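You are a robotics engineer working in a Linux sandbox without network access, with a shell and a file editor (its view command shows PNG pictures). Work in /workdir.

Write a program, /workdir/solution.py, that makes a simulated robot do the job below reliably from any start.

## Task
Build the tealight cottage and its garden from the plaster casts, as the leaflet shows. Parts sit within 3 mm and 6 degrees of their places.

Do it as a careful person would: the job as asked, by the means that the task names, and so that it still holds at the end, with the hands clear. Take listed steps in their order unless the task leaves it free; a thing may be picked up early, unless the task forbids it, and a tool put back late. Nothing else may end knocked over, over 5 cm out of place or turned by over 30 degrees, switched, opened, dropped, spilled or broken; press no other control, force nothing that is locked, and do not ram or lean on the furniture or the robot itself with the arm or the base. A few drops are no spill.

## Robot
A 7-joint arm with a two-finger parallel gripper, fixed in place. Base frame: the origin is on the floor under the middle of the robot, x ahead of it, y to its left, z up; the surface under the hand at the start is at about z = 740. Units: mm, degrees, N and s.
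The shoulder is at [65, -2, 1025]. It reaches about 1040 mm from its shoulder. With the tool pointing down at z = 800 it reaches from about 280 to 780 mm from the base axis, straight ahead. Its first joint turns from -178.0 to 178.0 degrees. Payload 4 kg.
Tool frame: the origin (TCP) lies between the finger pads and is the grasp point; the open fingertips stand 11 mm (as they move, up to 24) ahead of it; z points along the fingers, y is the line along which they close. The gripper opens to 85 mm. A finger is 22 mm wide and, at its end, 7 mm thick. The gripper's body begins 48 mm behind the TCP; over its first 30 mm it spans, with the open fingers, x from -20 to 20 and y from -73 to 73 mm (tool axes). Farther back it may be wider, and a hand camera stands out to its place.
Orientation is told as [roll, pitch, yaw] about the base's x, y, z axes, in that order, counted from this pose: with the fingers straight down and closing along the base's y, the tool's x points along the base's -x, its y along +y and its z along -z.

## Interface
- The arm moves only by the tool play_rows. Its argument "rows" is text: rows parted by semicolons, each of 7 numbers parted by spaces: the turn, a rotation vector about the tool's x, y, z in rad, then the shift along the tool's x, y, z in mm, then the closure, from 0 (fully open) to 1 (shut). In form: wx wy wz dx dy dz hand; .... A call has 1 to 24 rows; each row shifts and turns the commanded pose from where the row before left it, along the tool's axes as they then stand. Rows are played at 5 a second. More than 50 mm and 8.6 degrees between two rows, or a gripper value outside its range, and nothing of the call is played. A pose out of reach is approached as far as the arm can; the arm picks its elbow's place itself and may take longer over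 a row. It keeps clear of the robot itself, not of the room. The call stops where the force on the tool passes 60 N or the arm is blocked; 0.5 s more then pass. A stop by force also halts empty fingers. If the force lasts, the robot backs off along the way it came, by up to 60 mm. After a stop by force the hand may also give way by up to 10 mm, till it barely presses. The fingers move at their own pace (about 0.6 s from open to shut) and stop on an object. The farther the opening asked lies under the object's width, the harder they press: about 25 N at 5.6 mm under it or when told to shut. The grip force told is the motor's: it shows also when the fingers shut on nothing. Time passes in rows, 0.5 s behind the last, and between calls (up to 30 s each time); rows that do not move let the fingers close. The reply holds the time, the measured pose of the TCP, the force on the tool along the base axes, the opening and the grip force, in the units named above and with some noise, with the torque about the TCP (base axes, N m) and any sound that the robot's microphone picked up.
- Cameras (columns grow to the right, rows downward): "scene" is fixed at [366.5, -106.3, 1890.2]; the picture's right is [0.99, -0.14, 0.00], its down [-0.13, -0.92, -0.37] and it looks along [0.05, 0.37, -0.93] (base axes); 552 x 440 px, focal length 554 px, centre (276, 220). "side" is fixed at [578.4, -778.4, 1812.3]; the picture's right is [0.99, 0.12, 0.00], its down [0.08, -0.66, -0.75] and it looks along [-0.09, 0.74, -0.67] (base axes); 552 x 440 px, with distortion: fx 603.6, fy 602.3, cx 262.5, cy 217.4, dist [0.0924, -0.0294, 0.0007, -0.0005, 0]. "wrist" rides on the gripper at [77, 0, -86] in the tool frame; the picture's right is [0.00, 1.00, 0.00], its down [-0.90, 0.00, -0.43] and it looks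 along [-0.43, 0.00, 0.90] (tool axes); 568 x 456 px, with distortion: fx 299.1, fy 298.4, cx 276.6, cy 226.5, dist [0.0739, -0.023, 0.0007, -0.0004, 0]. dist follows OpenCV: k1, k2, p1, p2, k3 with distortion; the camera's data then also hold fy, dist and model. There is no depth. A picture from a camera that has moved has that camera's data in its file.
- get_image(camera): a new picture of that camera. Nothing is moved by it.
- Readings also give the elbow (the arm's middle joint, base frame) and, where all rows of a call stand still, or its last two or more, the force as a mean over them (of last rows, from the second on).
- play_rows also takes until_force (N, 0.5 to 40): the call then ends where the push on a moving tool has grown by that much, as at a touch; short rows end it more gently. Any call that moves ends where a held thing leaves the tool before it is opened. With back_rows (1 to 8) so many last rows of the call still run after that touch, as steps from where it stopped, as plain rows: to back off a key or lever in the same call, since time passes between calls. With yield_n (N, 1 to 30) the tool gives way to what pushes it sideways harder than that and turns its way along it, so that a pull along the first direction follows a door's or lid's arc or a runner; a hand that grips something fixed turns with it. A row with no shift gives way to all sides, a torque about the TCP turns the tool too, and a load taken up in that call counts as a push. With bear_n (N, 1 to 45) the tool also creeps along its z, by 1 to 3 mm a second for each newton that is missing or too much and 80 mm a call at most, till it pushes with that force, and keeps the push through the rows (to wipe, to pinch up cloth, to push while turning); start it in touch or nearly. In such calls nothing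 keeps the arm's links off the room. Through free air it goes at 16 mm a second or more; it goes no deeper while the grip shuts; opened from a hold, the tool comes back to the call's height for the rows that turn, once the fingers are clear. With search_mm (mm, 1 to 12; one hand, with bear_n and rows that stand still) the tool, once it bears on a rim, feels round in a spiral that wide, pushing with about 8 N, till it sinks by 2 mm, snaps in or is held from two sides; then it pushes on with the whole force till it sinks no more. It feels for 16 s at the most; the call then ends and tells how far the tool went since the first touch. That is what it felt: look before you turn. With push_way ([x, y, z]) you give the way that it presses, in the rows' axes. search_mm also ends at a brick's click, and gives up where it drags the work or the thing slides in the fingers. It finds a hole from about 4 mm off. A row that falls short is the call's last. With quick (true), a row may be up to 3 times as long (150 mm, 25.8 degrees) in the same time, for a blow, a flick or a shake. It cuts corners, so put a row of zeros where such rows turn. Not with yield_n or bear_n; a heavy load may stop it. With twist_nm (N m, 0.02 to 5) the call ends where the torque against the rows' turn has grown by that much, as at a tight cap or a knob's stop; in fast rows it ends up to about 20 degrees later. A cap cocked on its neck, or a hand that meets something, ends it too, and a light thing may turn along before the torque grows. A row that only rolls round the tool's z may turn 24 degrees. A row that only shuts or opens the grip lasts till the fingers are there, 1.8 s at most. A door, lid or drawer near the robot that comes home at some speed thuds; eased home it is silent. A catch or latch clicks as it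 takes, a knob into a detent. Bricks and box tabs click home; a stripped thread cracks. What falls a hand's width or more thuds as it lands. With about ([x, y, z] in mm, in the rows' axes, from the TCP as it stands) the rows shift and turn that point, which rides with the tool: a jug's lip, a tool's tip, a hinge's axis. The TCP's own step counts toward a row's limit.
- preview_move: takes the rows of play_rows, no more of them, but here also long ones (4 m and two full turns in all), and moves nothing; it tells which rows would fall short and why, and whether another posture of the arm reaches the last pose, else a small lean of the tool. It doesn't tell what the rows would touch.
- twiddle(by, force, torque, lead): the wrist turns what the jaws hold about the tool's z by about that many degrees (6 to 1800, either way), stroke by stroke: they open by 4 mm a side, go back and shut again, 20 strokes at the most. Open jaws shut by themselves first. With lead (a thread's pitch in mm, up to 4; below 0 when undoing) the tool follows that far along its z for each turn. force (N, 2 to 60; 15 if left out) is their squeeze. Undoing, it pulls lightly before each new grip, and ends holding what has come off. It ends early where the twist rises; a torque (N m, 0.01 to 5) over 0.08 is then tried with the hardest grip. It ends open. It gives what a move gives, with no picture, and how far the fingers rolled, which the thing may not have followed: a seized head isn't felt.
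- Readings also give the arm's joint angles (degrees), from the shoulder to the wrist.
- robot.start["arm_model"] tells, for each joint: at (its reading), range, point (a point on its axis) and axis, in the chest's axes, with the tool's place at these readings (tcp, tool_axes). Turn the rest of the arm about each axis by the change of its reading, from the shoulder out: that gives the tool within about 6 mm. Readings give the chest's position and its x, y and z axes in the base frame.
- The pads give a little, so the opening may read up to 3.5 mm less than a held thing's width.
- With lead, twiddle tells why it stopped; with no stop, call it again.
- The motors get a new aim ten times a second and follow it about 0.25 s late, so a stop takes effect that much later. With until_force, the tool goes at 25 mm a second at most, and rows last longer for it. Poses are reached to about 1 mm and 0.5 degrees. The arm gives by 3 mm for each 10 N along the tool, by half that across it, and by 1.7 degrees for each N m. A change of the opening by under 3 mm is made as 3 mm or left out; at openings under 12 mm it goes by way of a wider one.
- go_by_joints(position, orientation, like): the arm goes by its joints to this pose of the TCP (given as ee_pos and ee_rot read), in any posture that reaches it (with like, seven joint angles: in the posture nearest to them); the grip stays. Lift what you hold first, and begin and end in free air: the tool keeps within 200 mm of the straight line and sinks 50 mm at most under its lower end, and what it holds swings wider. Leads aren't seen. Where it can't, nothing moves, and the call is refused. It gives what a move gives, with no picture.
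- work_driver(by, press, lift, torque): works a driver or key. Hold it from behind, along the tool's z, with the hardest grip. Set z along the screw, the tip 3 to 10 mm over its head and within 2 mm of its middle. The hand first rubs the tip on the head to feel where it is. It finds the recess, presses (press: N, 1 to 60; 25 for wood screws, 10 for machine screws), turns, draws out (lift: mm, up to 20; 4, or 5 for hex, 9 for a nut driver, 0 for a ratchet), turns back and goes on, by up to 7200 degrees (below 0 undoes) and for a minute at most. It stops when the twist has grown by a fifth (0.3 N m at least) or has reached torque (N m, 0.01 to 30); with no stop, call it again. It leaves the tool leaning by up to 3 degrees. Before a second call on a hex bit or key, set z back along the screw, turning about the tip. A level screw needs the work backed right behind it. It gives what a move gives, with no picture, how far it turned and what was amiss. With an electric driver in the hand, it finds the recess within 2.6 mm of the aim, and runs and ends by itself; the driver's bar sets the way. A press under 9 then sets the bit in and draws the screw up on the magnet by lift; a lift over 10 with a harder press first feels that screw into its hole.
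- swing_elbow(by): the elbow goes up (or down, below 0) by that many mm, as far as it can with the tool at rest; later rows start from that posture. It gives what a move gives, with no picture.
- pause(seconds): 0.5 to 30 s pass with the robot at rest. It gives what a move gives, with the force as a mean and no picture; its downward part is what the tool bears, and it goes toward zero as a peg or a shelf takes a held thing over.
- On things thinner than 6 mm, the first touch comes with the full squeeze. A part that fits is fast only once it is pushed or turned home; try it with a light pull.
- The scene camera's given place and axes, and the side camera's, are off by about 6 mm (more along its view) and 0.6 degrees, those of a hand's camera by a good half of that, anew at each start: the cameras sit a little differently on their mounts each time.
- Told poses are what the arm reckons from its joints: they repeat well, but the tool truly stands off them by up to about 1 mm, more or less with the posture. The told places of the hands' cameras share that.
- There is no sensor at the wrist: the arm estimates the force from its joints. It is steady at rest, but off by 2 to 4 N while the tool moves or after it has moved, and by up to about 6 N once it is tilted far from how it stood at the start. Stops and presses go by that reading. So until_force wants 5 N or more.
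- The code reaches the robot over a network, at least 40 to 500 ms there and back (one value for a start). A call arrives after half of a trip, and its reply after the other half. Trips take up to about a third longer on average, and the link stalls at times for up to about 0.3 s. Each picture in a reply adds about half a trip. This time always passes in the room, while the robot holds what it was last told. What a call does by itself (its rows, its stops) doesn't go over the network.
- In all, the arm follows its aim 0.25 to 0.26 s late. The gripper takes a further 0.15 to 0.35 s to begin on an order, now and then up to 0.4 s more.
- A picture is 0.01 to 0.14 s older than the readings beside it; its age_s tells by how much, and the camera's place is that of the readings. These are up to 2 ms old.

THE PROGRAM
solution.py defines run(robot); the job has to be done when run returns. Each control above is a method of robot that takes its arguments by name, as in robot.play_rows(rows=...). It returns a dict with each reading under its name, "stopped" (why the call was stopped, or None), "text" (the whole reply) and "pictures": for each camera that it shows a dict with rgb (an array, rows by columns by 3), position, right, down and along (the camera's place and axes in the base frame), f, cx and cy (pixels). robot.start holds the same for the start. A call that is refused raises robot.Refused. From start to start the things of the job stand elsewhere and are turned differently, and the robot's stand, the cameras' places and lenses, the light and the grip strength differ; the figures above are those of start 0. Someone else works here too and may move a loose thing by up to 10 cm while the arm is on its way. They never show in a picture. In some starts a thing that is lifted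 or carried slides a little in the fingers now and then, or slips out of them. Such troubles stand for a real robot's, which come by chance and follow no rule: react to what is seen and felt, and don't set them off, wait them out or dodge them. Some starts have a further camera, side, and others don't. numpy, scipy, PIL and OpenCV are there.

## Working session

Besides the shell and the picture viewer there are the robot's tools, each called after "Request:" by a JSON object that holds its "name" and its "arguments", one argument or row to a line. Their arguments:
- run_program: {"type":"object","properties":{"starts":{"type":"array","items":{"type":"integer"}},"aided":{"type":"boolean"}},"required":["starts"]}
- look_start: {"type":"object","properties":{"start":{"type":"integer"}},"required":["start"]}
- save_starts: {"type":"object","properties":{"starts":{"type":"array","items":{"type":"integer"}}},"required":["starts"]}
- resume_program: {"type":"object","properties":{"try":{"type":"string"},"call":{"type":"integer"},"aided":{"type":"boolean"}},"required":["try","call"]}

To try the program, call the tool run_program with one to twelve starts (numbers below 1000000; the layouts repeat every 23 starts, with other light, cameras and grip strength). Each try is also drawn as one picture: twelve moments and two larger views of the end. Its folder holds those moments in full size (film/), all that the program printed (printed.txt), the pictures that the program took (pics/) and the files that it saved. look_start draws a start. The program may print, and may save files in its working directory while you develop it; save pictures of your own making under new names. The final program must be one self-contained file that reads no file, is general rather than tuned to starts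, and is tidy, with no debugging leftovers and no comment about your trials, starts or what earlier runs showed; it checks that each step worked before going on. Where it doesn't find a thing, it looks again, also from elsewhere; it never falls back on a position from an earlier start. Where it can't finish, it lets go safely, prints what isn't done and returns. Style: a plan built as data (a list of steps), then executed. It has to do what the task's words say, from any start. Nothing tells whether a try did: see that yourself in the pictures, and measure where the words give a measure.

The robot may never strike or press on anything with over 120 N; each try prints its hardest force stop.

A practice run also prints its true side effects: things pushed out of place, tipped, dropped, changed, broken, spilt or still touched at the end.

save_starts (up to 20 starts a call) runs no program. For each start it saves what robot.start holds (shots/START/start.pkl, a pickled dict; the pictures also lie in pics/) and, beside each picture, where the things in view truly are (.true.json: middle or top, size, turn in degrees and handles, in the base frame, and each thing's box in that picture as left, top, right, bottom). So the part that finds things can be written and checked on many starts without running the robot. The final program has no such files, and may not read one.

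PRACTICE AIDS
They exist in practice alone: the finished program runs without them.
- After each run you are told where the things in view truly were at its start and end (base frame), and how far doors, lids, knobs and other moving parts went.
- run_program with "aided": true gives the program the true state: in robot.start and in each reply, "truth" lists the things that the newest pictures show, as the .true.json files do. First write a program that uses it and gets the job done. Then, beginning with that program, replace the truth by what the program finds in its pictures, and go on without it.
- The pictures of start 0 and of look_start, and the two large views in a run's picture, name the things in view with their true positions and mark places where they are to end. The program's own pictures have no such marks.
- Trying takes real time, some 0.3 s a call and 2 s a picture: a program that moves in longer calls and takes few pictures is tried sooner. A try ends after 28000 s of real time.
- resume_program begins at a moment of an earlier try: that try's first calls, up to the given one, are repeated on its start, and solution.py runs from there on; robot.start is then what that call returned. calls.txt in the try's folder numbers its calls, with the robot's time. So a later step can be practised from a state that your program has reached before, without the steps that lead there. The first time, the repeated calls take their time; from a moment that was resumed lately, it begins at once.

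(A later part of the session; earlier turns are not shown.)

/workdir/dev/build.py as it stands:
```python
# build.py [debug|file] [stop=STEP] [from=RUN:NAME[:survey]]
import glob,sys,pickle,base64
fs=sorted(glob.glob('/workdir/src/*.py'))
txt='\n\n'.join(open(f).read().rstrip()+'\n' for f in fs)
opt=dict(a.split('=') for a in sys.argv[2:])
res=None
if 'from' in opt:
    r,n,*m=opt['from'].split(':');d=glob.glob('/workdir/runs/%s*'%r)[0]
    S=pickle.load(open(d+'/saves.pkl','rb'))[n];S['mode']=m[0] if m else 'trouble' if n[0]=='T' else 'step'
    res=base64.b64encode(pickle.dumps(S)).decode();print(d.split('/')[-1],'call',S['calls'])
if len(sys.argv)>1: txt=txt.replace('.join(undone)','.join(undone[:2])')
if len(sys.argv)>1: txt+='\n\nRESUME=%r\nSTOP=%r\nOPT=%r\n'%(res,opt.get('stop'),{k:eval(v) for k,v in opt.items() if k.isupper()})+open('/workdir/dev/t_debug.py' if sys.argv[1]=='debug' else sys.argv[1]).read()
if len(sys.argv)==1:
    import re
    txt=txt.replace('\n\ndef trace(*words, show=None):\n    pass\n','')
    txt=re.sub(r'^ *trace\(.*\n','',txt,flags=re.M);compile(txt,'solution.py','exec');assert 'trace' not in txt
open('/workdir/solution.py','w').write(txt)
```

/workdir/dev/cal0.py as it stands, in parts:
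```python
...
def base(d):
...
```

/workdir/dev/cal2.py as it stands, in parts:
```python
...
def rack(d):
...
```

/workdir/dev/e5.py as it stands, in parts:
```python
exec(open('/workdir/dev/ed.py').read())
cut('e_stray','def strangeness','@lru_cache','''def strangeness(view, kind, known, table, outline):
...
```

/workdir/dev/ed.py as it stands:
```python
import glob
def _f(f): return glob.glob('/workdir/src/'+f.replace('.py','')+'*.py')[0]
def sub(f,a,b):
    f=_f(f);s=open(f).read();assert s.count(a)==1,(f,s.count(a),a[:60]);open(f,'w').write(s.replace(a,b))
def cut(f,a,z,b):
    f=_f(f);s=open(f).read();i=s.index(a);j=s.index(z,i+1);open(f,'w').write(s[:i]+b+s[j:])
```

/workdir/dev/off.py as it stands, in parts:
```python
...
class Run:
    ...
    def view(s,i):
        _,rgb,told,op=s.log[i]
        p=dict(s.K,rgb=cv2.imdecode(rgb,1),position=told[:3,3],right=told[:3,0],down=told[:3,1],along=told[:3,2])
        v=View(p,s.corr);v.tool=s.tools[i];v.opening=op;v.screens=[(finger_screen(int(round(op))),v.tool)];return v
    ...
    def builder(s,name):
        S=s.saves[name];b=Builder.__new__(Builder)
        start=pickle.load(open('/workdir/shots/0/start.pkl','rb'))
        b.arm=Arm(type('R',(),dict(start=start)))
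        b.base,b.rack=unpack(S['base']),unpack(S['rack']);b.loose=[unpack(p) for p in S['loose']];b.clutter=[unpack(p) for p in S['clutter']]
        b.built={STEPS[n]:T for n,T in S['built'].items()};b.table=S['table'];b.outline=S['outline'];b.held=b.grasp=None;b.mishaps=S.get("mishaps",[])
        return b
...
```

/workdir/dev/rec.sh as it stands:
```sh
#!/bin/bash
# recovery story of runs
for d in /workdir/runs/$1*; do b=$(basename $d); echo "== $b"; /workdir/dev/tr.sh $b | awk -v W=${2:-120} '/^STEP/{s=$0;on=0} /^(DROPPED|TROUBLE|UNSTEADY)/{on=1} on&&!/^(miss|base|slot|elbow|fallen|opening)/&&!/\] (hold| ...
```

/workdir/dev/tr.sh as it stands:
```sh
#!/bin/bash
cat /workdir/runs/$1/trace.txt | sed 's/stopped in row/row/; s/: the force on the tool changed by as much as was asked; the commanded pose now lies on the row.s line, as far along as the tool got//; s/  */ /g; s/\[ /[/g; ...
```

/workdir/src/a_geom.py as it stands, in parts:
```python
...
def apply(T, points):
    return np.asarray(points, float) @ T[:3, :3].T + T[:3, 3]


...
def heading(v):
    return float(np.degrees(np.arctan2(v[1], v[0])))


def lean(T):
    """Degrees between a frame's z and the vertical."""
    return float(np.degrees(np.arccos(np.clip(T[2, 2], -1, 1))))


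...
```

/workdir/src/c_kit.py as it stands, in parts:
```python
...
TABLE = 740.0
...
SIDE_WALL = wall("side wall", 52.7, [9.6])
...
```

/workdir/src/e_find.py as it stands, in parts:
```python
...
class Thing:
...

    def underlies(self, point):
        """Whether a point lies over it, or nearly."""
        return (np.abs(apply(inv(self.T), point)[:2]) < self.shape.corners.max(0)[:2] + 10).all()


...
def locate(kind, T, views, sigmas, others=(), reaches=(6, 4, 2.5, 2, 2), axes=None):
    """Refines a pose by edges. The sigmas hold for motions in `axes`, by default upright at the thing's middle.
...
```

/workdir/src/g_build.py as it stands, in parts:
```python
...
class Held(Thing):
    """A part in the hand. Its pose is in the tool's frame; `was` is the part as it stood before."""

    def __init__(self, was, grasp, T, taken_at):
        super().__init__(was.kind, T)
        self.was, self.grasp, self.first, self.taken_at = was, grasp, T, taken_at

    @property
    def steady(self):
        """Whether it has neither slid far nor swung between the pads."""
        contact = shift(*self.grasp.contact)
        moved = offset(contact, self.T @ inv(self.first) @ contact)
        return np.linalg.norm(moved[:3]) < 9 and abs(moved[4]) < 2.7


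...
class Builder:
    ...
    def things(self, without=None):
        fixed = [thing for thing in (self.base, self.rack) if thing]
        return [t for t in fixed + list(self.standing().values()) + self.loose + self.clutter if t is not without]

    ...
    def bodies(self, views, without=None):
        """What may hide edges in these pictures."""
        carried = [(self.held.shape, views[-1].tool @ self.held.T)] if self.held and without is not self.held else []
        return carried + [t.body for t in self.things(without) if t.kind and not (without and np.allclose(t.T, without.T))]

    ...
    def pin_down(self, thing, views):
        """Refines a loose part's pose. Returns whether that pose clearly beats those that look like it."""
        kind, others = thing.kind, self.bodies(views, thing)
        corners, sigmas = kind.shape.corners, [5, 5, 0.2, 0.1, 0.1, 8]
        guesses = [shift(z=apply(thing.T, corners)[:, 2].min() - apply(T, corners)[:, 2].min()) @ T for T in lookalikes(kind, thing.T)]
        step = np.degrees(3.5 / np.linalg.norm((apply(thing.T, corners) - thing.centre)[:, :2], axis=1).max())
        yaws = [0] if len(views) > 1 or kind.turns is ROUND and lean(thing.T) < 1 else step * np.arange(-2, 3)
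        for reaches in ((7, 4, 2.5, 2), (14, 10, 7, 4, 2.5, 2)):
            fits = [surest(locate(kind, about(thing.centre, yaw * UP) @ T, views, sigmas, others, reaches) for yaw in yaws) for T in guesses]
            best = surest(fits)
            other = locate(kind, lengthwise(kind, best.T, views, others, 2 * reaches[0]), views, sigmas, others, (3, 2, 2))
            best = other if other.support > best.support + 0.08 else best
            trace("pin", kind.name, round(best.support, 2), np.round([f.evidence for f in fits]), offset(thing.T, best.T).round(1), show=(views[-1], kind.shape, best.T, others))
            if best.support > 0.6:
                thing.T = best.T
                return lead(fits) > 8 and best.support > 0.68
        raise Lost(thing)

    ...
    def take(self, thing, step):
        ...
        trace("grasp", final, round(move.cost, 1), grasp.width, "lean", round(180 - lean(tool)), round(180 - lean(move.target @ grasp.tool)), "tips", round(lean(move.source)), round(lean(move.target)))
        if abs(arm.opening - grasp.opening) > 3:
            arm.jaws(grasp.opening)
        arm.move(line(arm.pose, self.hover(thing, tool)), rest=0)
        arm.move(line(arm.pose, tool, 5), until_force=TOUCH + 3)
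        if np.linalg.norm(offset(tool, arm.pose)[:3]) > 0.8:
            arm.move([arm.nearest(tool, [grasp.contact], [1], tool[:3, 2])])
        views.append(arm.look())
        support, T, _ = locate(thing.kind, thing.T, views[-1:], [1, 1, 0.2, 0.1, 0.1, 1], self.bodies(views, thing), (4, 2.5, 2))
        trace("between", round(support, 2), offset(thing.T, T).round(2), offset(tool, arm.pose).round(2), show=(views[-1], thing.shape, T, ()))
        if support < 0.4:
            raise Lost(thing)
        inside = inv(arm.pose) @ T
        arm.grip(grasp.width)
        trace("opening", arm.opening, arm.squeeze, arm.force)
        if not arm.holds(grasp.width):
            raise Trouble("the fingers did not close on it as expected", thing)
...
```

View /workdir/view/a.png

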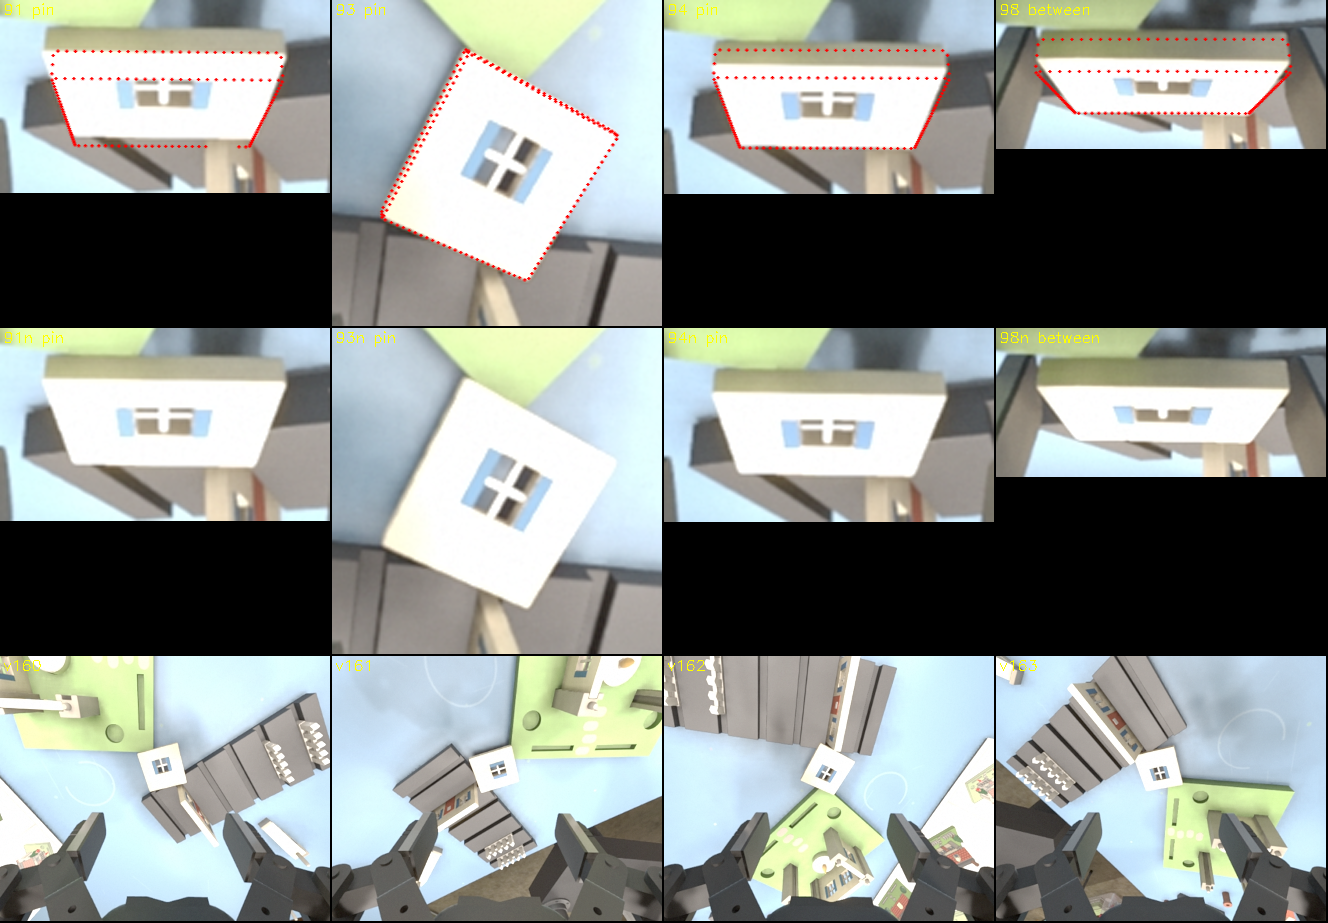

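```bash
cd /workdir && cat > dev/x14.py <<'EOF'
exec(open('/workdir/dev/off.py').read())
R=Run('036_start113');b=R.builder('T2')
o=[b.base.body,b.rack.body]
def desc(f): return '%.2f %4.0f'%(f.support,f.evidence),apply(f.T,SIDE_WALL.shape.centre).round(1),f.T[2,:3].round(3),round(heading(f.T[:3,0]),1)
for si,vi in ((93,range(137,143)),(93,[137]),(93,[142]),(93,range(160,164)),(93,range(125,129)),(93,range(256,260)),(93,range(260,265)),(93,[260])):
    T=R.shows[si][3];vs=[R.view(i) for i in vi]
    print(vi,*desc(locate(SIDE_WALL,T,vs,[4,4,4,8,8,8],o,(10,7,5,3,2,2))))
for si in (91,93,98,130,131): T=R.shows[si][3];print(si,R.shows[si][2],apply(T,SIDE_WALL.shape.centre).round(1),T[2,:3].round(3))
EOF
python3 dev/x14.py; dev/tr.sh 036_start113 | sed -n 228,262p | cut -c1-120
```

```text
range(137, 143) 0.77  165 [337.4 447.9 760.7] [-0.02  1.   -0.05] 28.4
[137] 0.73   31 [338.2 446.8 761.2] [-0.02  1.   -0.05] 28.7
[142] 0.82   37 [337.4 447.8 760.7] [-0.02  1.   -0.05] 28.5
range(160, 164) 0.84  136 [337.2 448.5 761.5] [-0.04  1.   -0.02] 28.3
range(125, 129) 0.81  101 [336.6 447.4 761.8] [ 0.01  1.   -0.02] 28.4
range(256, 260) 0.92  169 [337.2 448.5 761.8] [-0.04  1.   -0.01] 28.4
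range(260, 265) 0.72  114 [337.2 447.8 760.8] [-0.01  1.   -0.05] 28.1
[260] 0.73   31 [338.1 446.8 761.3] [-0.02  1.   -0.05] 28.6
91 pin [332.8 456.3 761.8] [-0.  1. -0.]
93 pin [337.  448.1 761.9] [-0.  1. -0.]
98 between [337.1 448.6 761.7] [-0.  1. -0.]
130 found [337.3 448.5 761.8] [ 0.04 -1.   -0.01]
131 pin [338.7 446.6 761.8] [ 0.04 -1.   -0.02]
slot 2 side wall 0.35 [-52. -50. -27. -19. -34. -39. -47. -47. -66. -67. -34. -21.] [23.8 0.8 0.1 11.4 0. 0.] -0.01
slot 3 side wall 0.62 [30. 30. -17. -21. -39. -40. -28. -46. -17. -18. -1. -16.] [-0. 0.3 0. 0. 0. 0.2] 0.55
slot 4 fence 0.83 [1. -24. -6. -37. 105. 105. 9. 4. -10. -30. -26. -38.] [-0.3 -0.2 0. 0. 0. 0.1] 0.54
slot 5 fence 0.8 [-29. -18. -31. -13. 109. 109. 30. 36. -49. -48. -54. -43.] [-0.3 -0.2 0. 0. 0. 0.] 0.53
elbow 18 6
[72/124] verify left wall 0.27 [0.04 0.1 1.29 -0.01 0.23 -0.51] [-36.]
elbow 21 8
fallen side wall 0.8 99 [0.79] [336.6 447.4 761.8] [0.01 1. -0.02]
fallen side wall 0.8 89 [0.79] [336.6 447.4 761.8] [0. -1. 0.02]
fallen side wall 0.81 103 [0.79] [336.6 447.4 761.8] [-0.01 -1. -0.02]
fallen side wall 0.8 104 [0.79] [336.6 447.4 761.8] [-0.01 1. 0.02]
fallen side wall 0.8 99 [0.79] [336.6 447.4 761.8] [0.01 1. -0.02]
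fallen side wall 0.6 27 [0.77] [338.2 445.9 759.4] [-0.01 1. -0.07]
fallen side wall 0.6 38 [0.75] [337.1 447. 760.6] [-0.09 0.99 -0.09]
fallen side wall 0.61 49 [0.76] [336.7 447.3 761.4] [0.09 0.99 0.1]
fallen side wall 0.56 26 [0.75] [336.4 447.5 762.] [0.1 0.99 0.09]
fallen side wall 0.61 39 [0.75] [337. 447. 760.7] [0.09 0.99 0.09]
fallen side wall 0.64 75 [0.78] [337.4 447.4 763.5] [0.04 0.99 0.12]
fallen side wall 0.75 70 [0.79] [336.7 447.4 761.8] [0.01 -1. -0.03]
[73/128] found side wall 0.77 [336.5 447.5 761.8] [-0. 1. 0.]
blue [0.24, -0.0, 0.39, -0.01]
fallen door wall 0.68 107 [0.75] [276.3 496.5 776.2] [0.01 0. -1.]
fallen door wall 0.69 109 [0.75] [276.3 496.5 776.2] [-0.01 -0. -1.]
fallen door wall 0.68 108 [0.73] [276.3 496.5 776.2] [0.01 -0. 1.]
fallen door wall 0.68 107 [0.75] [276.3 496.5 776.2] [0.01 0. -1.]
fallen door wall 0.68 109 [0.75] [276.3 496.5 776.2] [0.01 0. -1.]
fallen door wall 0.55 50 [0.7] [276.7 497.5 783.] [-0.01 0.07 1.]
fallen door wall 0.68 109 [0.75] [276.3 496.5 776.2] [-0.01 -0. -1.]
fallen door wall 0.68 108 [0.75] [276.3 496.5 776.2] [-0.01 -0. -1.]
fallen door wall 0.52 36 [0.65] [276.2 496.9 783.2] [0.01 0.1 -1.]
fallen door wall 0.69 109 [0.75] [276.3 496.5 776.2] [-0.01 -0. -1.]
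fallen door wall 0.68 110 [0.74] [276.3 496.5 776.2] [-0.01 0. 1.]
fallen door wall 0.52 34 [0.7] [276.5 497.5 782.9] [-0. 0.07 1.]
[74/128] found door wall 0.66 [276.3 496.6 776.2] [-0. 0. 1.]
blue [0.31, 0.13, -0.52, -0.55]
```

```bash
cd /workdir && cat > /tmp/e.py <<'EOF'
exec(open('/workdir/dev/ed.py').read())
sub('e_find','''    def underlies(self, point):''','''    @property
    def leeway(self):
        """The doubt in its height and lean: next to none, unless it is propped on other things."""
        propped = lean(self.T) > 1 and np.sort(apply(self.T, self.shape.corners)[:, 2])[2] > TABLE + 0.3
        return (1, 1.5, 1.5) if propped else (0.2, 0.1, 0.1)

    def underlies(self, point):''')
sub('g_build','[5, 5, 0.2, 0.1, 0.1, 8]','[5, 5, *thing.leeway, 8]')
sub('g_build','[1, 1, 0.2, 0.1, 0.1, 1]','[1, 1, *thing.leeway, 1]')
EOF
python3 /tmp/e.py; cat > dev/x15.py <<'EOF'
exec(open('/workdir/dev/off.py').read())
def trace(*w,show=None): print(*w)
R=Run('036_start113');b=R.builder('T3')
t=[t for t in b.loose if t.kind is SIDE_WALL][0];b.loose=[t]
t.T=R.shows[100][3];print(R.shows[100][2],t.leeway)
vs=[]
for i in range(137,142):
    vs.append(R.view(i))
    try: print(b.pin_down(t,vs))
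    except Lost: print('lost')
print(locate(t.kind,t.T,[R.view(142)],[1,1,*t.leeway,1],b.bodies([R.view(142)],t),(4,2.5,2)).support)
EOF
python3 dev/x15.py;  bash dev/rec.sh 036_start117 150 | tail -32;  bash dev/rec.sh 036_start118 150 | tail -42
```

```text
found (1, 1.5, 1.5)
pin side wall 0.79 [34.] [-0.4 -1.5 -2.3 -2.7  0.5  0.9]
True
pin side wall 0.81 [61.] [ 0.4 -0.7  1.5 -0.3 -0.1 -0. ]
True
pin side wall 0.8 [90.] [-0.1 -0.1 -0.  -0.  -0.   0. ]
True
pin side wall 0.75 [98.] [-0.  -0.   0.1 -0.  -0.2 -0.1]
True
pin side wall 0.76 [130.] [ 0.  0. -0. -0. -0.  0.]
True
0.8241674769716236
  [193] pin chimney pot 0.3 [-28.]
  [193] pin chimney pot 0.31 [-27.]
  [194] pin chimney pot 0.3 [-38.]
  [194] pin chimney pot 0.28 [-39.]
  TROUBLE the chimney pot is not where it was T2 @618
  [211] verify right chimney pot 0.3 [0.32 0.5 0.82 -0.07 0.05 -0.] [-26.]
  [215] found chimney pot 0.83 [626.8 -173.4 748.4] [-0.79 0.61 0.08]
  stock 4 'chimney pot', 627.0, -173.0, 85)]
  [216] pin chimney pot 0.87 [30.]
  grasp False 3.7 18 lean 29 60 tips 85 0
  down [0.49
  [220] pin chimney pot 0.86 [26.]
  grasp True 0.1 18 lean 0 0 tips 0 0
  [223] guide right gable 0.74 [-0.01 -0.01 -0.]
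  [224] guide right gable 0.72 [-0.04 0.02 -0.]
  [225] guide right gable 0.67 [-0.06 -0.03 -0.]
  [226] guide right gable 0.76 [-0.06 -0.03 -0.]
  [227] guide right gable 0.74 [-0.06 0.01 -0.]
  [228] guide right gable 0.73 [-0.05 -0.03 -0.]
  pressed None
  [229] verify right chimney pot 0.71 [0.88 0.14 0.1 -0.16 -0.11 0.] [15.]
STEP left fir @803
  DROPPED left fir 0.57 [582. -36. 924.]
  SOUND @821 heard: thud
  TROUBLE dropped T3 @822
  [268] verify left fir 0.27 [0.28 0.12 0.69 -0.05 -0.04 0.] [-19.]
  [272] found fir 0.75 [646.5 -21.8 752.6] [0.39 0.89 -0.25]
  stock 5 'fir', 646.0, -22.0, 104)]
  [273] pin fir 0.79 [18.]
  grasp True 0.9 30 lean 10 10 tips 0 0
  pressed None
  [279] verify left fir 0.76 [0.29 -0.18 0.01 -0.37 -0.09 0.01] [13.]
  [136] pin side wall 0.98 [44.]
  grasp True 0.7 6.85 lean 0 0 tips 0 0
  [139] hold SLID 0.86 [0.96 0.98 0.89] [0. -1. 0.] [-0.01 0.03 0. -0.01 0. -0.03]
  [139] guide front left post 0.98 [-0.12 0.03 -0.]
  [139] guide back left post 0.9 [0.08 0.15 0.]
  [140] guide front left post 0.99 [-0.14 0.01 -0.]
  [140] guide back left post 0.89 [0.1 0.16 0.]
  [141] guide front left post 0.98 [-0.12 0.03 -0.]
  [141] guide back left post 0.92 [0.15 0.1 0.]
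  pressed None
  [142] verify left wall 0.98 [0.18 -0.13 -0.17 -0. -0.16 -0.06] [33.]
STEP left fence @693
  UNSTEADY
  down [-0.07
  [229] pin fence 0.91 [42.]
  grasp True 2.9 6 lean 30 30 tips 0 0
  pressed None
  [234] verify left fence 0.86 [-0.1 0.24 -0.31 0.26 0.3 -0.37] [36.]
STEP right fence @731
  DROPPED right fence 0.45 [345. 453. 847.]
  SOUND @743 heard: thud
  TROUBLE dropped T3 @744
  stock 2
  [253] pin fence 0.48 [10.]
  [253] pin fence 0.5 [10.]
  [254] pin fence 0.36 [-30.]
  [254] pin fence 0.37 [-31.]
  [255] pin fence 0.41 [-20.]
  [255] pin fence 0.41 [-21.]
  [256] pin fence 0.41 [-20.]
  [256] pin fence 0.4 [-35.]
  TROUBLE the fence is not where it was T4 @798
  [279] verify right fence 0.32 [-0.09 -0.2 -0.21 0.35 0.22 0.03] [-66.]
  [283] found fence 0.89 [341.5 449.2 764.8] [0.34 0.05 0.94]
  stock 2 'fence', 342.0, 449.0, 20)]
  [284] pin fence 0.91 [49.]
  grasp False 0.4 6 lean 3 20 tips 20 0
  down [-0.02
  [288] pin fence 0.89 [98.]
  grasp True 2.5 56 lean 10 10 tips 0 0
  pressed None
  [296] verify right fence 0.89 [-0.23 0.12 -0.35 -0.47 -0.05 0.15] [79.]
```

```bash
cd /workdir && python3 dev/build.py && cat > dev/lint.py <<'EOF'
import ast,sys,re,collections
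src=open('/workdir/solution.py').read();tree=ast.parse(src)
# unused locals
for f in ast.walk(tree):
    if isinstance(f,ast.FunctionDef):
        st={n.id for n in ast.walk(f) if isinstance(n,ast.Name) and isinstance(n.ctx,ast.Store)}
        ld={n.id for n in ast.walk(f) if isinstance(n,ast.Name) and isinstance(n.ctx,ast.Load)}
        args={a.arg for a in f.args.args}-{'self'}
        for n in sorted((st|args)-ld-{'_'}): print('unused local',f.name,n)
words=collections.Counter(re.findall(r'\w+',src))
for n in ast.walk(tree):
    if isinstance(n,(ast.FunctionDef,ast.ClassDef)) and words[n.name]<2 and n.name!='run': print('unused def',n.name)
for n in tree.body:
    if isinstance(n,ast.Assign):
        for t in ast.walk(n.targets[0]):
            if isinstance(t,ast.Name) and words[t.id]<2: print('unused global',t.id)
    if isinstance(n,(ast.Import,ast.ImportFrom)):
        for a in n.names:
            if words[a.asname or a.name]<2: print('unused import',a.name)
st={n.attr for n in ast.walk(tree) if isinstance(n,ast.Attribute) and isinstance(n.ctx,ast.Store)}
ld={n.attr for n in ast.walk(tree) if isinstance(n,ast.Attribute) and isinstance(n.ctx,ast.Load)}
print('attrs never read',st-ld)
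print('lines',src.count('\n'),'longest',max(map(len,src.split('\n'))),'over 130:',sum(len(l)>130 for l in src.split('\n')))
EOF
python3 dev/lint.py; cat src/a_geom.py src/b_view.py
```

```text
unused local __init__ layer
unused local sight support
unused local insert stopped
unused global PARTS
attrs never read {'force'}
lines 2214 longest 141 over 130: 14
# ---------------------------------------------------------------- geometry

UP = np.array([0.0, 0.0, 1.0])
STILL = np.zeros(3)
TOOL_DOWN = np.diag([-1.0, 1.0, -1.0])


def unit(v):
    v = np.asarray(v, float)
    return v / np.maximum(np.linalg.norm(v, axis=-1, keepdims=True), 1e-12)


def wrap(angle, period=360.0):
    return (angle + period / 2) % period - period / 2


def pose(position=(0, 0, 0), rotation=None):
    T = np.eye(4)
    T[:3, 3] = position
    if rotation is not None:
        T[:3, :3] = rotation
    return T


def spin(vector):
    """The rotation matrix of a rotation vector in degrees."""
    return cv2.Rodrigues(np.radians(np.asarray(vector, float)))[0]


def shift(x=0.0, y=0.0, z=0.0):
    return pose((x, y, z))


def turn(x=0.0, y=0.0, z=0.0):
    return pose(rotation=spin((x, y, z)))


def flat(x, y, z, yaw):
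    return pose((x, y, z), spin((0, 0, yaw)))


def about(point, vector):
    """The motion that turns about a point."""
    return shift(*point) @ turn(*vector) @ shift(*-np.asarray(point))


def inv(T):
    return pose(-T[:3, :3].T @ T[:3, 3], T[:3, :3].T)


def apply(T, points):
    return np.asarray(points, float) @ T[:3, :3].T + T[:3, 3]


def nudge(d):
    """The small motion of six numbers: a shift in mm, then a rotation vector in degrees."""
    return pose(d[:3], spin(d[3:6]))


def offset(A, B):
    """The six numbers d with B = A @ nudge(d)."""
    D = inv(A) @ B
    return np.r_[D[:3, 3], Rotation.from_matrix(D[:3, :3]).as_rotvec(degrees=True)]


def heading(v):
    return float(np.degrees(np.arctan2(v[1], v[0])))


def lean(T):
    """Degrees between a frame's z and the vertical."""
    return float(np.degrees(np.arccos(np.clip(T[2, 2], -1, 1))))


class Solid:
    """The convex hull of some points: material, or with hole=True a cavity inside one other solid."""

    def __init__(self, points, hole=False):
        self.points, self.hole = np.asarray(points, float), hole
        self.hull = ConvexHull(self.points)
        equations = self.hull.equations
        self.planes = equations[np.unique(np.round(equations, 3) + 0.0, axis=0, return_index=True)[1]]

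    def moved(self, T):
        return Solid(apply(T, self.points), self.hole)

    def edges(self):
        """Yields each edge's ends and the normals of the two faces that meet there."""
        hull = self.hull
        for i, corners in enumerate(hull.simplices):
            for k, j in enumerate(hull.neighbors[i]):
                n1, n2 = hull.equations[i, :3], hull.equations[j, :3]
                if j > i and n1 @ n2 < 0.9999:
                    a, b = sorted(np.delete(corners, k))
                    yield self.points[a], self.points[b], n1, n2

    @cached_property
    def ways(self):
        """The directions of its long edges."""
        ways = [unit(b - a) for a, b, _, _ in self.edges() if np.linalg.norm(b - a) > 12]
        kept = [UP]
        for way in ways:
            if np.abs(np.array(kept) @ way).max() < 0.97:
                kept.append(way)
        return np.array(kept)

    def depth(self, points):
        """How far points lie inside; below zero outside."""
        return -(points @ self.planes[:, :3].T + self.planes[:, 3]).max(axis=-1)

    def chord(self, eye, points):
        """The share of each line from the eye to a point that runs through the solid."""
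        start = self.planes[:, :3] @ eye + self.planes[:, 3]
        rate = (points - eye) @ self.planes[:, :3].T
        rate[np.abs(rate) < 1e-9] = 1e-9
        t = -start / rate
        enter = np.where(rate < 0, t, 0).max(axis=1).clip(0, 1)
        leave = np.where(rate > 0, t, 1).min(axis=1).clip(0, 1)
        return np.maximum(leave - enter, 0)


def span(v):
    return (-v / 2, v / 2) if np.isscalar(v) else v


def box(x, y, z, **kind):
    """Each argument is a range, or a width about zero."""
    return Solid([(a, b, c) for a in span(x) for b in span(y) for c in span(z)], **kind)


def lathe(profile, x=0.0, y=0.0, sides=24, **kind):
    """A convex body of revolution from (radius, height) pairs."""
    angles = (np.arange(sides) + 0.5) * 2 * np.pi / sides
    grow = 2 / (1 + np.cos(np.pi / sides))
    return Solid([(x + grow * r * np.cos(a), y + grow * r * np.sin(a), z) for r, z in profile for a in angles], **kind)


def prism(outline, x, **kind):
    """A convex outline in y and z, drawn out along x."""
    return Solid([(a, b, c) for a in span(x) for b, c in outline], **kind)


class Shape:
    """A body made of solids, with points along all of its creases and outlines.

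    Of a `matt` body, little but the outer outline shows in a picture.
    """

    def __init__(self, solids, step=2.0, matt=False):
        self.solids, self.matt = solids, matt
        self.material = [s for s in solids if not s.hole]
        self.corners = np.vstack([s.points for s in self.material])
        self.centre = (self.corners.min(0) + self.corners.max(0)) / 2
        self.radius = np.linalg.norm(self.corners - self.centre, axis=1).max()
        self.step = step

    def lying(self, T):
        """The pose on a level top at the origin that the body tips into from a given one."""
        planes = Solid(apply(T, self.corners - self.centre) - T[:3, 3]).planes
        down = planes[np.argmax(planes[:, 2] / planes[:, 3]), :3]
        T = pose(rotation=Rotation.align_vectors([-UP], [down])[0].as_matrix() @ T[:3, :3]) @ shift(*-self.centre)
        return shift(z=-apply(T, self.corners)[:, 2].min()) @ T

    def inside(self, points):
        return sum((s.depth(points) > 0) * (-1 if s.hole else 1) for s in self.solids) > 0

    @cached_property
    def marks(self):
        """Edge points, their tangents, the normals beside them, and whether they are creases."""
        rows = []
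        for solid in self.solids:
            for a, b, n1, n2 in solid.edges():
                length = np.linalg.norm(b - a)
                count = max(1, int(length / self.step))
                if length > 0.3:
                    rows += [np.r_[a + (b - a) * (i + 0.5) / count, (b - a) / length, n1, n2] for i in range(count)]
        rows = np.array(rows)
        points, tangents, n1, n2 = np.split(rows, 4, axis=1)
        angles = (np.arange(24) + 0.5) * np.pi / 12
        ring = np.cos(angles)[:, None, None] * n1 + np.sin(angles)[:, None, None] * np.cross(tangents, n1)
        filled = self.inside(points + 0.1 * ring).sum(axis=0)
        crease = (n1 * n2).sum(1) < np.cos(np.radians(24))
        keep = (filled > 0) & (filled < 24) & ((filled != 12) | ~crease)
        keep[np.setdiff1d(np.arange(len(rows)), np.unique(np.round(points, 2) + 0.0, axis=0, return_index=True)[1])] = False
        return points[keep], tangents[keep], n1[keep], n2[keep], crease[keep]

    def hides(self, eye, points):
        """Which points the body hides from the eye (all in its own frame)."""
        reach = np.linalg.norm(points - eye, axis=1)
        along = np.clip((points - eye) @ (self.centre - eye) / reach ** 2, 0, 1)
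        near = np.linalg.norm(eye + along[:, None] * (points - eye) - self.centre, axis=1) < self.radius + 1
        hidden = np.zeros(len(points), bool)
        if near.any():
            through = sum(s.chord(eye, points[near]) * (-1 if s.hole else 1) for s in self.solids)
            hidden[near] = through * reach[near] > 0.2
        return hidden

    def seen_from(self, eye):
        """The edge points and tangents that show from an eye in the body's frame."""
        points, tangents, n1, n2, crease = self.marks
        sight = eye - points
        shown = crease | ((n1 * sight).sum(1) * (n2 * sight).sum(1) < 0)
        points, tangents = points[shown], tangents[shown]
        free = ~self.hides(eye, points)
        return points[free], tangents[free]
# ---------------------------------------------------------------- pictures

PIXEL_ORIGIN = -0.5
CHROMA_WEIGHT = 1.5
EDGE_FLOOR = 3.0
CHANCE, STRAY_RIDGE = 0.45, 0.12
DIRECTIONS = 12


class View:
    """One picture with its camera. `told` is the camera's pose as reported, `T` as calibrated."""

    def __init__(self, picture, correction=np.eye(4)):
        self.rgb = np.asarray(picture["rgb"])
        axes = np.array([picture["right"], picture["down"], picture["along"]], float).T
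        self.told = pose(picture["position"], Rotation.from_matrix(axes).as_matrix())
        self.T = self.told @ correction
        self.focal = np.array([picture["f"], picture.get("fy", picture["f"])], float)
        self.middle = np.array([picture["cx"], picture["cy"]], float) + PIXEL_ORIGIN
        self.dist = np.array(picture.get("dist", np.zeros(5)), float)
        self.size = np.array(self.rgb.shape[1::-1])
        self.screens = []

    @property
    def eye(self):
        return self.T[:3, 3]

    def pixels(self, local):
        """Pixels of points in the camera's frame."""
        k1, k2, p1, p2, k3 = self.dist
        z = np.maximum(local[..., 2], 1e-3)
        x, y = np.clip(local[..., 0] / z, -1.6, 1.6), np.clip(local[..., 1] / z, -1.6, 1.6)
        r2 = x * x + y * y
        radial = 1 + r2 * (k1 + r2 * (k2 + r2 * k3))
        u = x * radial + 2 * p1 * x * y + p2 * (r2 + 2 * x * x)
        v = y * radial + p1 * (r2 + 2 * y * y) + 2 * p2 * x * y
        return np.stack([u, v], axis=-1) * self.focal + self.middle

    def project(self, points):
        return self.pixels(apply(inv(self.T), points))

    def within(self, pixels, margin=0):
        return ((pixels >= margin) & (pixels <= self.size - 1 - margin)).all(axis=-1)

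    def rays(self, pixels):
        plain = (np.asarray(pixels, float).reshape(-1, 1, 2) - self.middle) / self.focal
        plain = cv2.undistortPoints(plain, np.eye(3), self.dist).reshape(-1, 2)
        return np.c_[plain, np.ones(len(plain))] @ self.T[:3, :3].T

    def on_level(self, pixels, z):
        rays = self.rays(pixels)
        return self.eye + rays * ((z - self.eye[2]) / np.minimum(rays[:, 2:], -1e-3))

    @cached_property
    def tones(self):
        """Brightness and two colour differences, as floats."""
        return cv2.cvtColor(self.rgb.astype(np.float32), cv2.COLOR_RGB2YCrCb)

    def sample(self, image, pixels, how=cv2.INTER_LINEAR):
        grid = pixels.reshape(-1, pixels.shape[-2], 2).astype(np.float32)
        values = cv2.remap(image, grid[..., 0], grid[..., 1], how, borderMode=cv2.BORDER_REPLICATE)
        return values.reshape(pixels.shape[:-1] + image.shape[2:])

    def edges_of(self, shape, T, others=()):
        """A placed shape's visible edge points (own frame), with their pixels and normals in the picture."""
        points, tangents = shape.seen_from(apply(inv(T), self.eye))
        world = apply(T, points)
        pixels = self.project(world)
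        way = self.project(world + 0.2 * tangents @ T[:3, :3].T) - pixels
        keep = self.within(pixels, 4) & (apply(inv(self.T), world)[:, 2] > 20)
        normals = unit(way)[:, ::-1] * (1, -1)
        for other, place in list(others) + self.screens:
            if keep.any():
                back = inv(place)
                keep[keep] = ~other.hides(apply(back, self.eye), apply(back, world[keep]))
        weights = np.minimum(np.linalg.norm(way, axis=1) / 0.2 * shape.step / 3, 1)
        if shape.matt and keep.any():
            covered = paint(np.zeros(self.rgb.shape[:2], np.uint8), [self.project(apply(T, s.points)) for s in shape.material], 1)
            weights[self.sample(cv2.erode(covered, np.ones((5, 5))), pixels[None])[0] > 0] *= 0.2
        return points[keep], pixels[keep], normals[keep], weights[keep]

    @cached_property
    def ridges(self):
        """How clearly an edge runs through each pixel: a picture for each direction, one below the other."""
        tones = self.tones * np.float32([1, CHROMA_WEIGHT, CHROMA_WEIGHT]) ** 0.5
        dx, dy = (cv2.Sobel(tones, cv2.CV_32F, *order, scale=0.25) for order in ((1, 0), (0, 1)))
        xx, xy, yy = (cv2.GaussianBlur((a * b).sum(-1), (0, 0), 0.7) for a, b in ((dx, dx), (dx, dy), (dy, dy)))
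        pictures = []
        for angle in np.arange(DIRECTIONS, dtype=np.float32) * np.pi / DIRECTIONS:
            c, s = np.cos(angle), np.sin(angle)
            power = np.maximum(xx * c * c + xy * 2 * c * s + yy * s * s, 0)
            step = np.sqrt(power)
            beside = sum(cv2.warpAffine(step, np.c_[np.eye(2), (k * c, k * s)], step.shape[::-1], borderMode=cv2.BORDER_REPLICATE)
                         for k in (-2, 2)) / 2
            pictures.append(np.maximum(step - beside, 0) / (step + 4) * (power / (xx + yy + 1e-3)) ** 2)
        return np.vstack(pictures)

    @cached_property
    def wide_ridges(self):
        return cv2.dilate(self.ridges, np.ones((3, 3))) - 0.05

    def scan(self, shape, T, ways, steps, others, coarse=False):
        """Shifts a shape by some steps along some directions, and heeds the edges that this moves in the picture.

        Returns how much more clearly than by chance they show at each step, and their weight.
        """
        points, pixels, normals, weights = self.edges_of(shape, T, others)
        if not len(points):
            return np.zeros(len(steps)), 0.0
        world = apply(T, points)
        rates = np.linalg.norm([((self.project(world + way) - pixels) * normals).sum(1) for way in ways], axis=0)
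        weights = weights * np.minimum(rates, 0.8) ** 2
        moved = self.project(world + (steps @ ways)[:, None])
        shown = self.within(moved, 2)
        moved[..., 1] += self.size[1] * (np.round(np.arctan2(*normals.T[::-1]) / np.pi * DIRECTIONS) % DIRECTIONS)
        return (self.sample(self.wide_ridges if coarse else self.ridges, moved) - STRAY_RIDGE) * shown @ weights, weights.sum()

    def find_edges(self, pixels, normals, reach):
        """Looks along the normals for steps in the picture: their distances and strengths."""
        steps = np.arange(-reach - 1, reach + 1.01, 0.5)
        across = pixels[:, None] + steps[:, None] * normals[:, None]
        along = (normals[:, ::-1] * (1, -1))[:, None]
        profile = sum(self.sample(self.tones, across + k * along, cv2.INTER_CUBIC) for k in (-1.3, 0, 1.3)) / 3
        slope = (profile[:, 3:] + profile[:, 2:-1] - profile[:, 1:-2] - profile[:, :-3]) / 2
        strength = np.sqrt(slope[..., 0] ** 2 + CHROMA_WEIGHT * (slope[..., 1:] ** 2).sum(-1))
        places = (steps[1:-2] + steps[2:-1]) / 2
        left, mid, right = strength[:, :-2], strength[:, 1:-1], strength[:, 2:]
        merit = np.sqrt(mid) * ((mid >= left) & (mid > right)) * np.exp(-0.5 * (places[1:-1] / (0.6 * reach)) ** 2)
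        rows, best = np.arange(len(pixels)), merit.argmax(axis=1)
        a, b, c = left[rows, best], mid[rows, best], right[rows, best]
        found = places[1:-1][best] + 0.25 * (a - c) / np.minimum(a - 2 * b + c, -1e-6)
        return np.clip(found, -reach, reach), b * (merit[rows, best] > 0)


def paint(image, outlines, value):
    for outline in outlines:
        hull = cv2.convexHull(np.clip(outline, -4000, 4000).astype(np.float32))
        cv2.fillConvexPoly(image, np.round(hull * 8).astype(np.int32), value, shift=3)
    return image


def reweighted(pixels, normals, weights):
    """Two sets of weights for edge points: those for measuring are low where another edge runs close by,
    and those for counting evidence are shared out where several edges fall on one line."""
    i, j = cKDTree(pixels).query_pairs(6.0, output_type="ndarray").T
    alike = np.abs((normals[i] * normals[j]).sum(1)) > 0.9
    i, j = np.r_[i[alike], j[alike]], np.r_[j[alike], i[alike]]
    across, along = (np.abs(((pixels[j] - pixels[i]) * way).sum(1)) for way in (normals[i], normals[i][:, ::-1] * (1, -1)))
    crowded = np.bincount(i, (across > 0.35 + 0.2 * along) & (across < 2.6) & (np.hypot(across, along) < 5), len(pixels)) > 0
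    load = (weights + np.bincount(i, weights[j] * (1 - along / 6) * (across < 1.5), len(pixels))) / 2
    return weights * np.where(crowded, 0.1, 1), weights / np.maximum(load, 1)


Fit = namedtuple("Fit", "values support evidence")


def fit_edges(scenes, sigmas, start=None, reaches=(6, 4, 2.5, 2, 2)):
    """Finds the numbers that lay the models' edges on those of the pictures.

    scenes(values) lists (view, camera pose, shape, pose, other bodies); sigmas tell how far each
    number is expected to lie from zero. The result also holds the share of the edges that were met,
    and how many more were met than chance would give.
    """
    sigmas = np.asarray(sigmas, float)
    free = np.flatnonzero(sigmas > 0)
    values = np.zeros(len(sigmas)) if start is None else np.array(start, float)
    for reach in reaches:
        targets = []
        for view, camera, shape, T, others in scenes(values):
            view.T = camera
            points, pixels, normals, weights = view.edges_of(shape, T, others)
            if len(points):
                found, strength = view.find_edges(pixels, normals, reach)
                clear = strength ** 2 / (strength ** 2 + EDGE_FLOOR ** 2)
                targets.append((points, normals, (pixels * normals).sum(1) + found, clear, *reweighted(pixels, normals, weights)))
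            else:
                targets.append((points, normals, *[weights] * 4))
        clear, weights, shares = (np.concatenate([t[k] for t in targets]) for k in (3, 4, 5))
        if weights.sum() < 5:
            return Fit(values, 0.0, 0.0)

        def misses(trial):
            return np.concatenate([(view.pixels(apply(inv(camera) @ T, t[0])) * t[1]).sum(1) - t[2]
                                   for (view, camera, _, T, _), t in zip(scenes(trial), targets)])

        miss = misses(values)
        slopes = np.stack([(misses(values + 0.01 * np.eye(len(values))[k]) - miss) / 0.01 for k in free], axis=1)
        step = np.zeros(len(free))
        for scale in np.geomspace(reach / 2, reach / 6, 6):
            trust = weights * clear / (1 + ((miss + slopes @ step) / scale) ** 2) ** 2
            normal = slopes.T @ (slopes * trust[:, None]) + np.diag(sigmas[free] ** -2.0)
            step = -np.linalg.solve(normal, slopes.T @ (trust * miss) + values[free] / sigmas[free] ** 2)
        values[free] += step
        miss = miss + slopes @ step
    met = clear * (np.abs(miss) < 0.8)
    return Fit(values, float(met @ weights / weights.sum()), float((met - CHANCE) @ shares))
```

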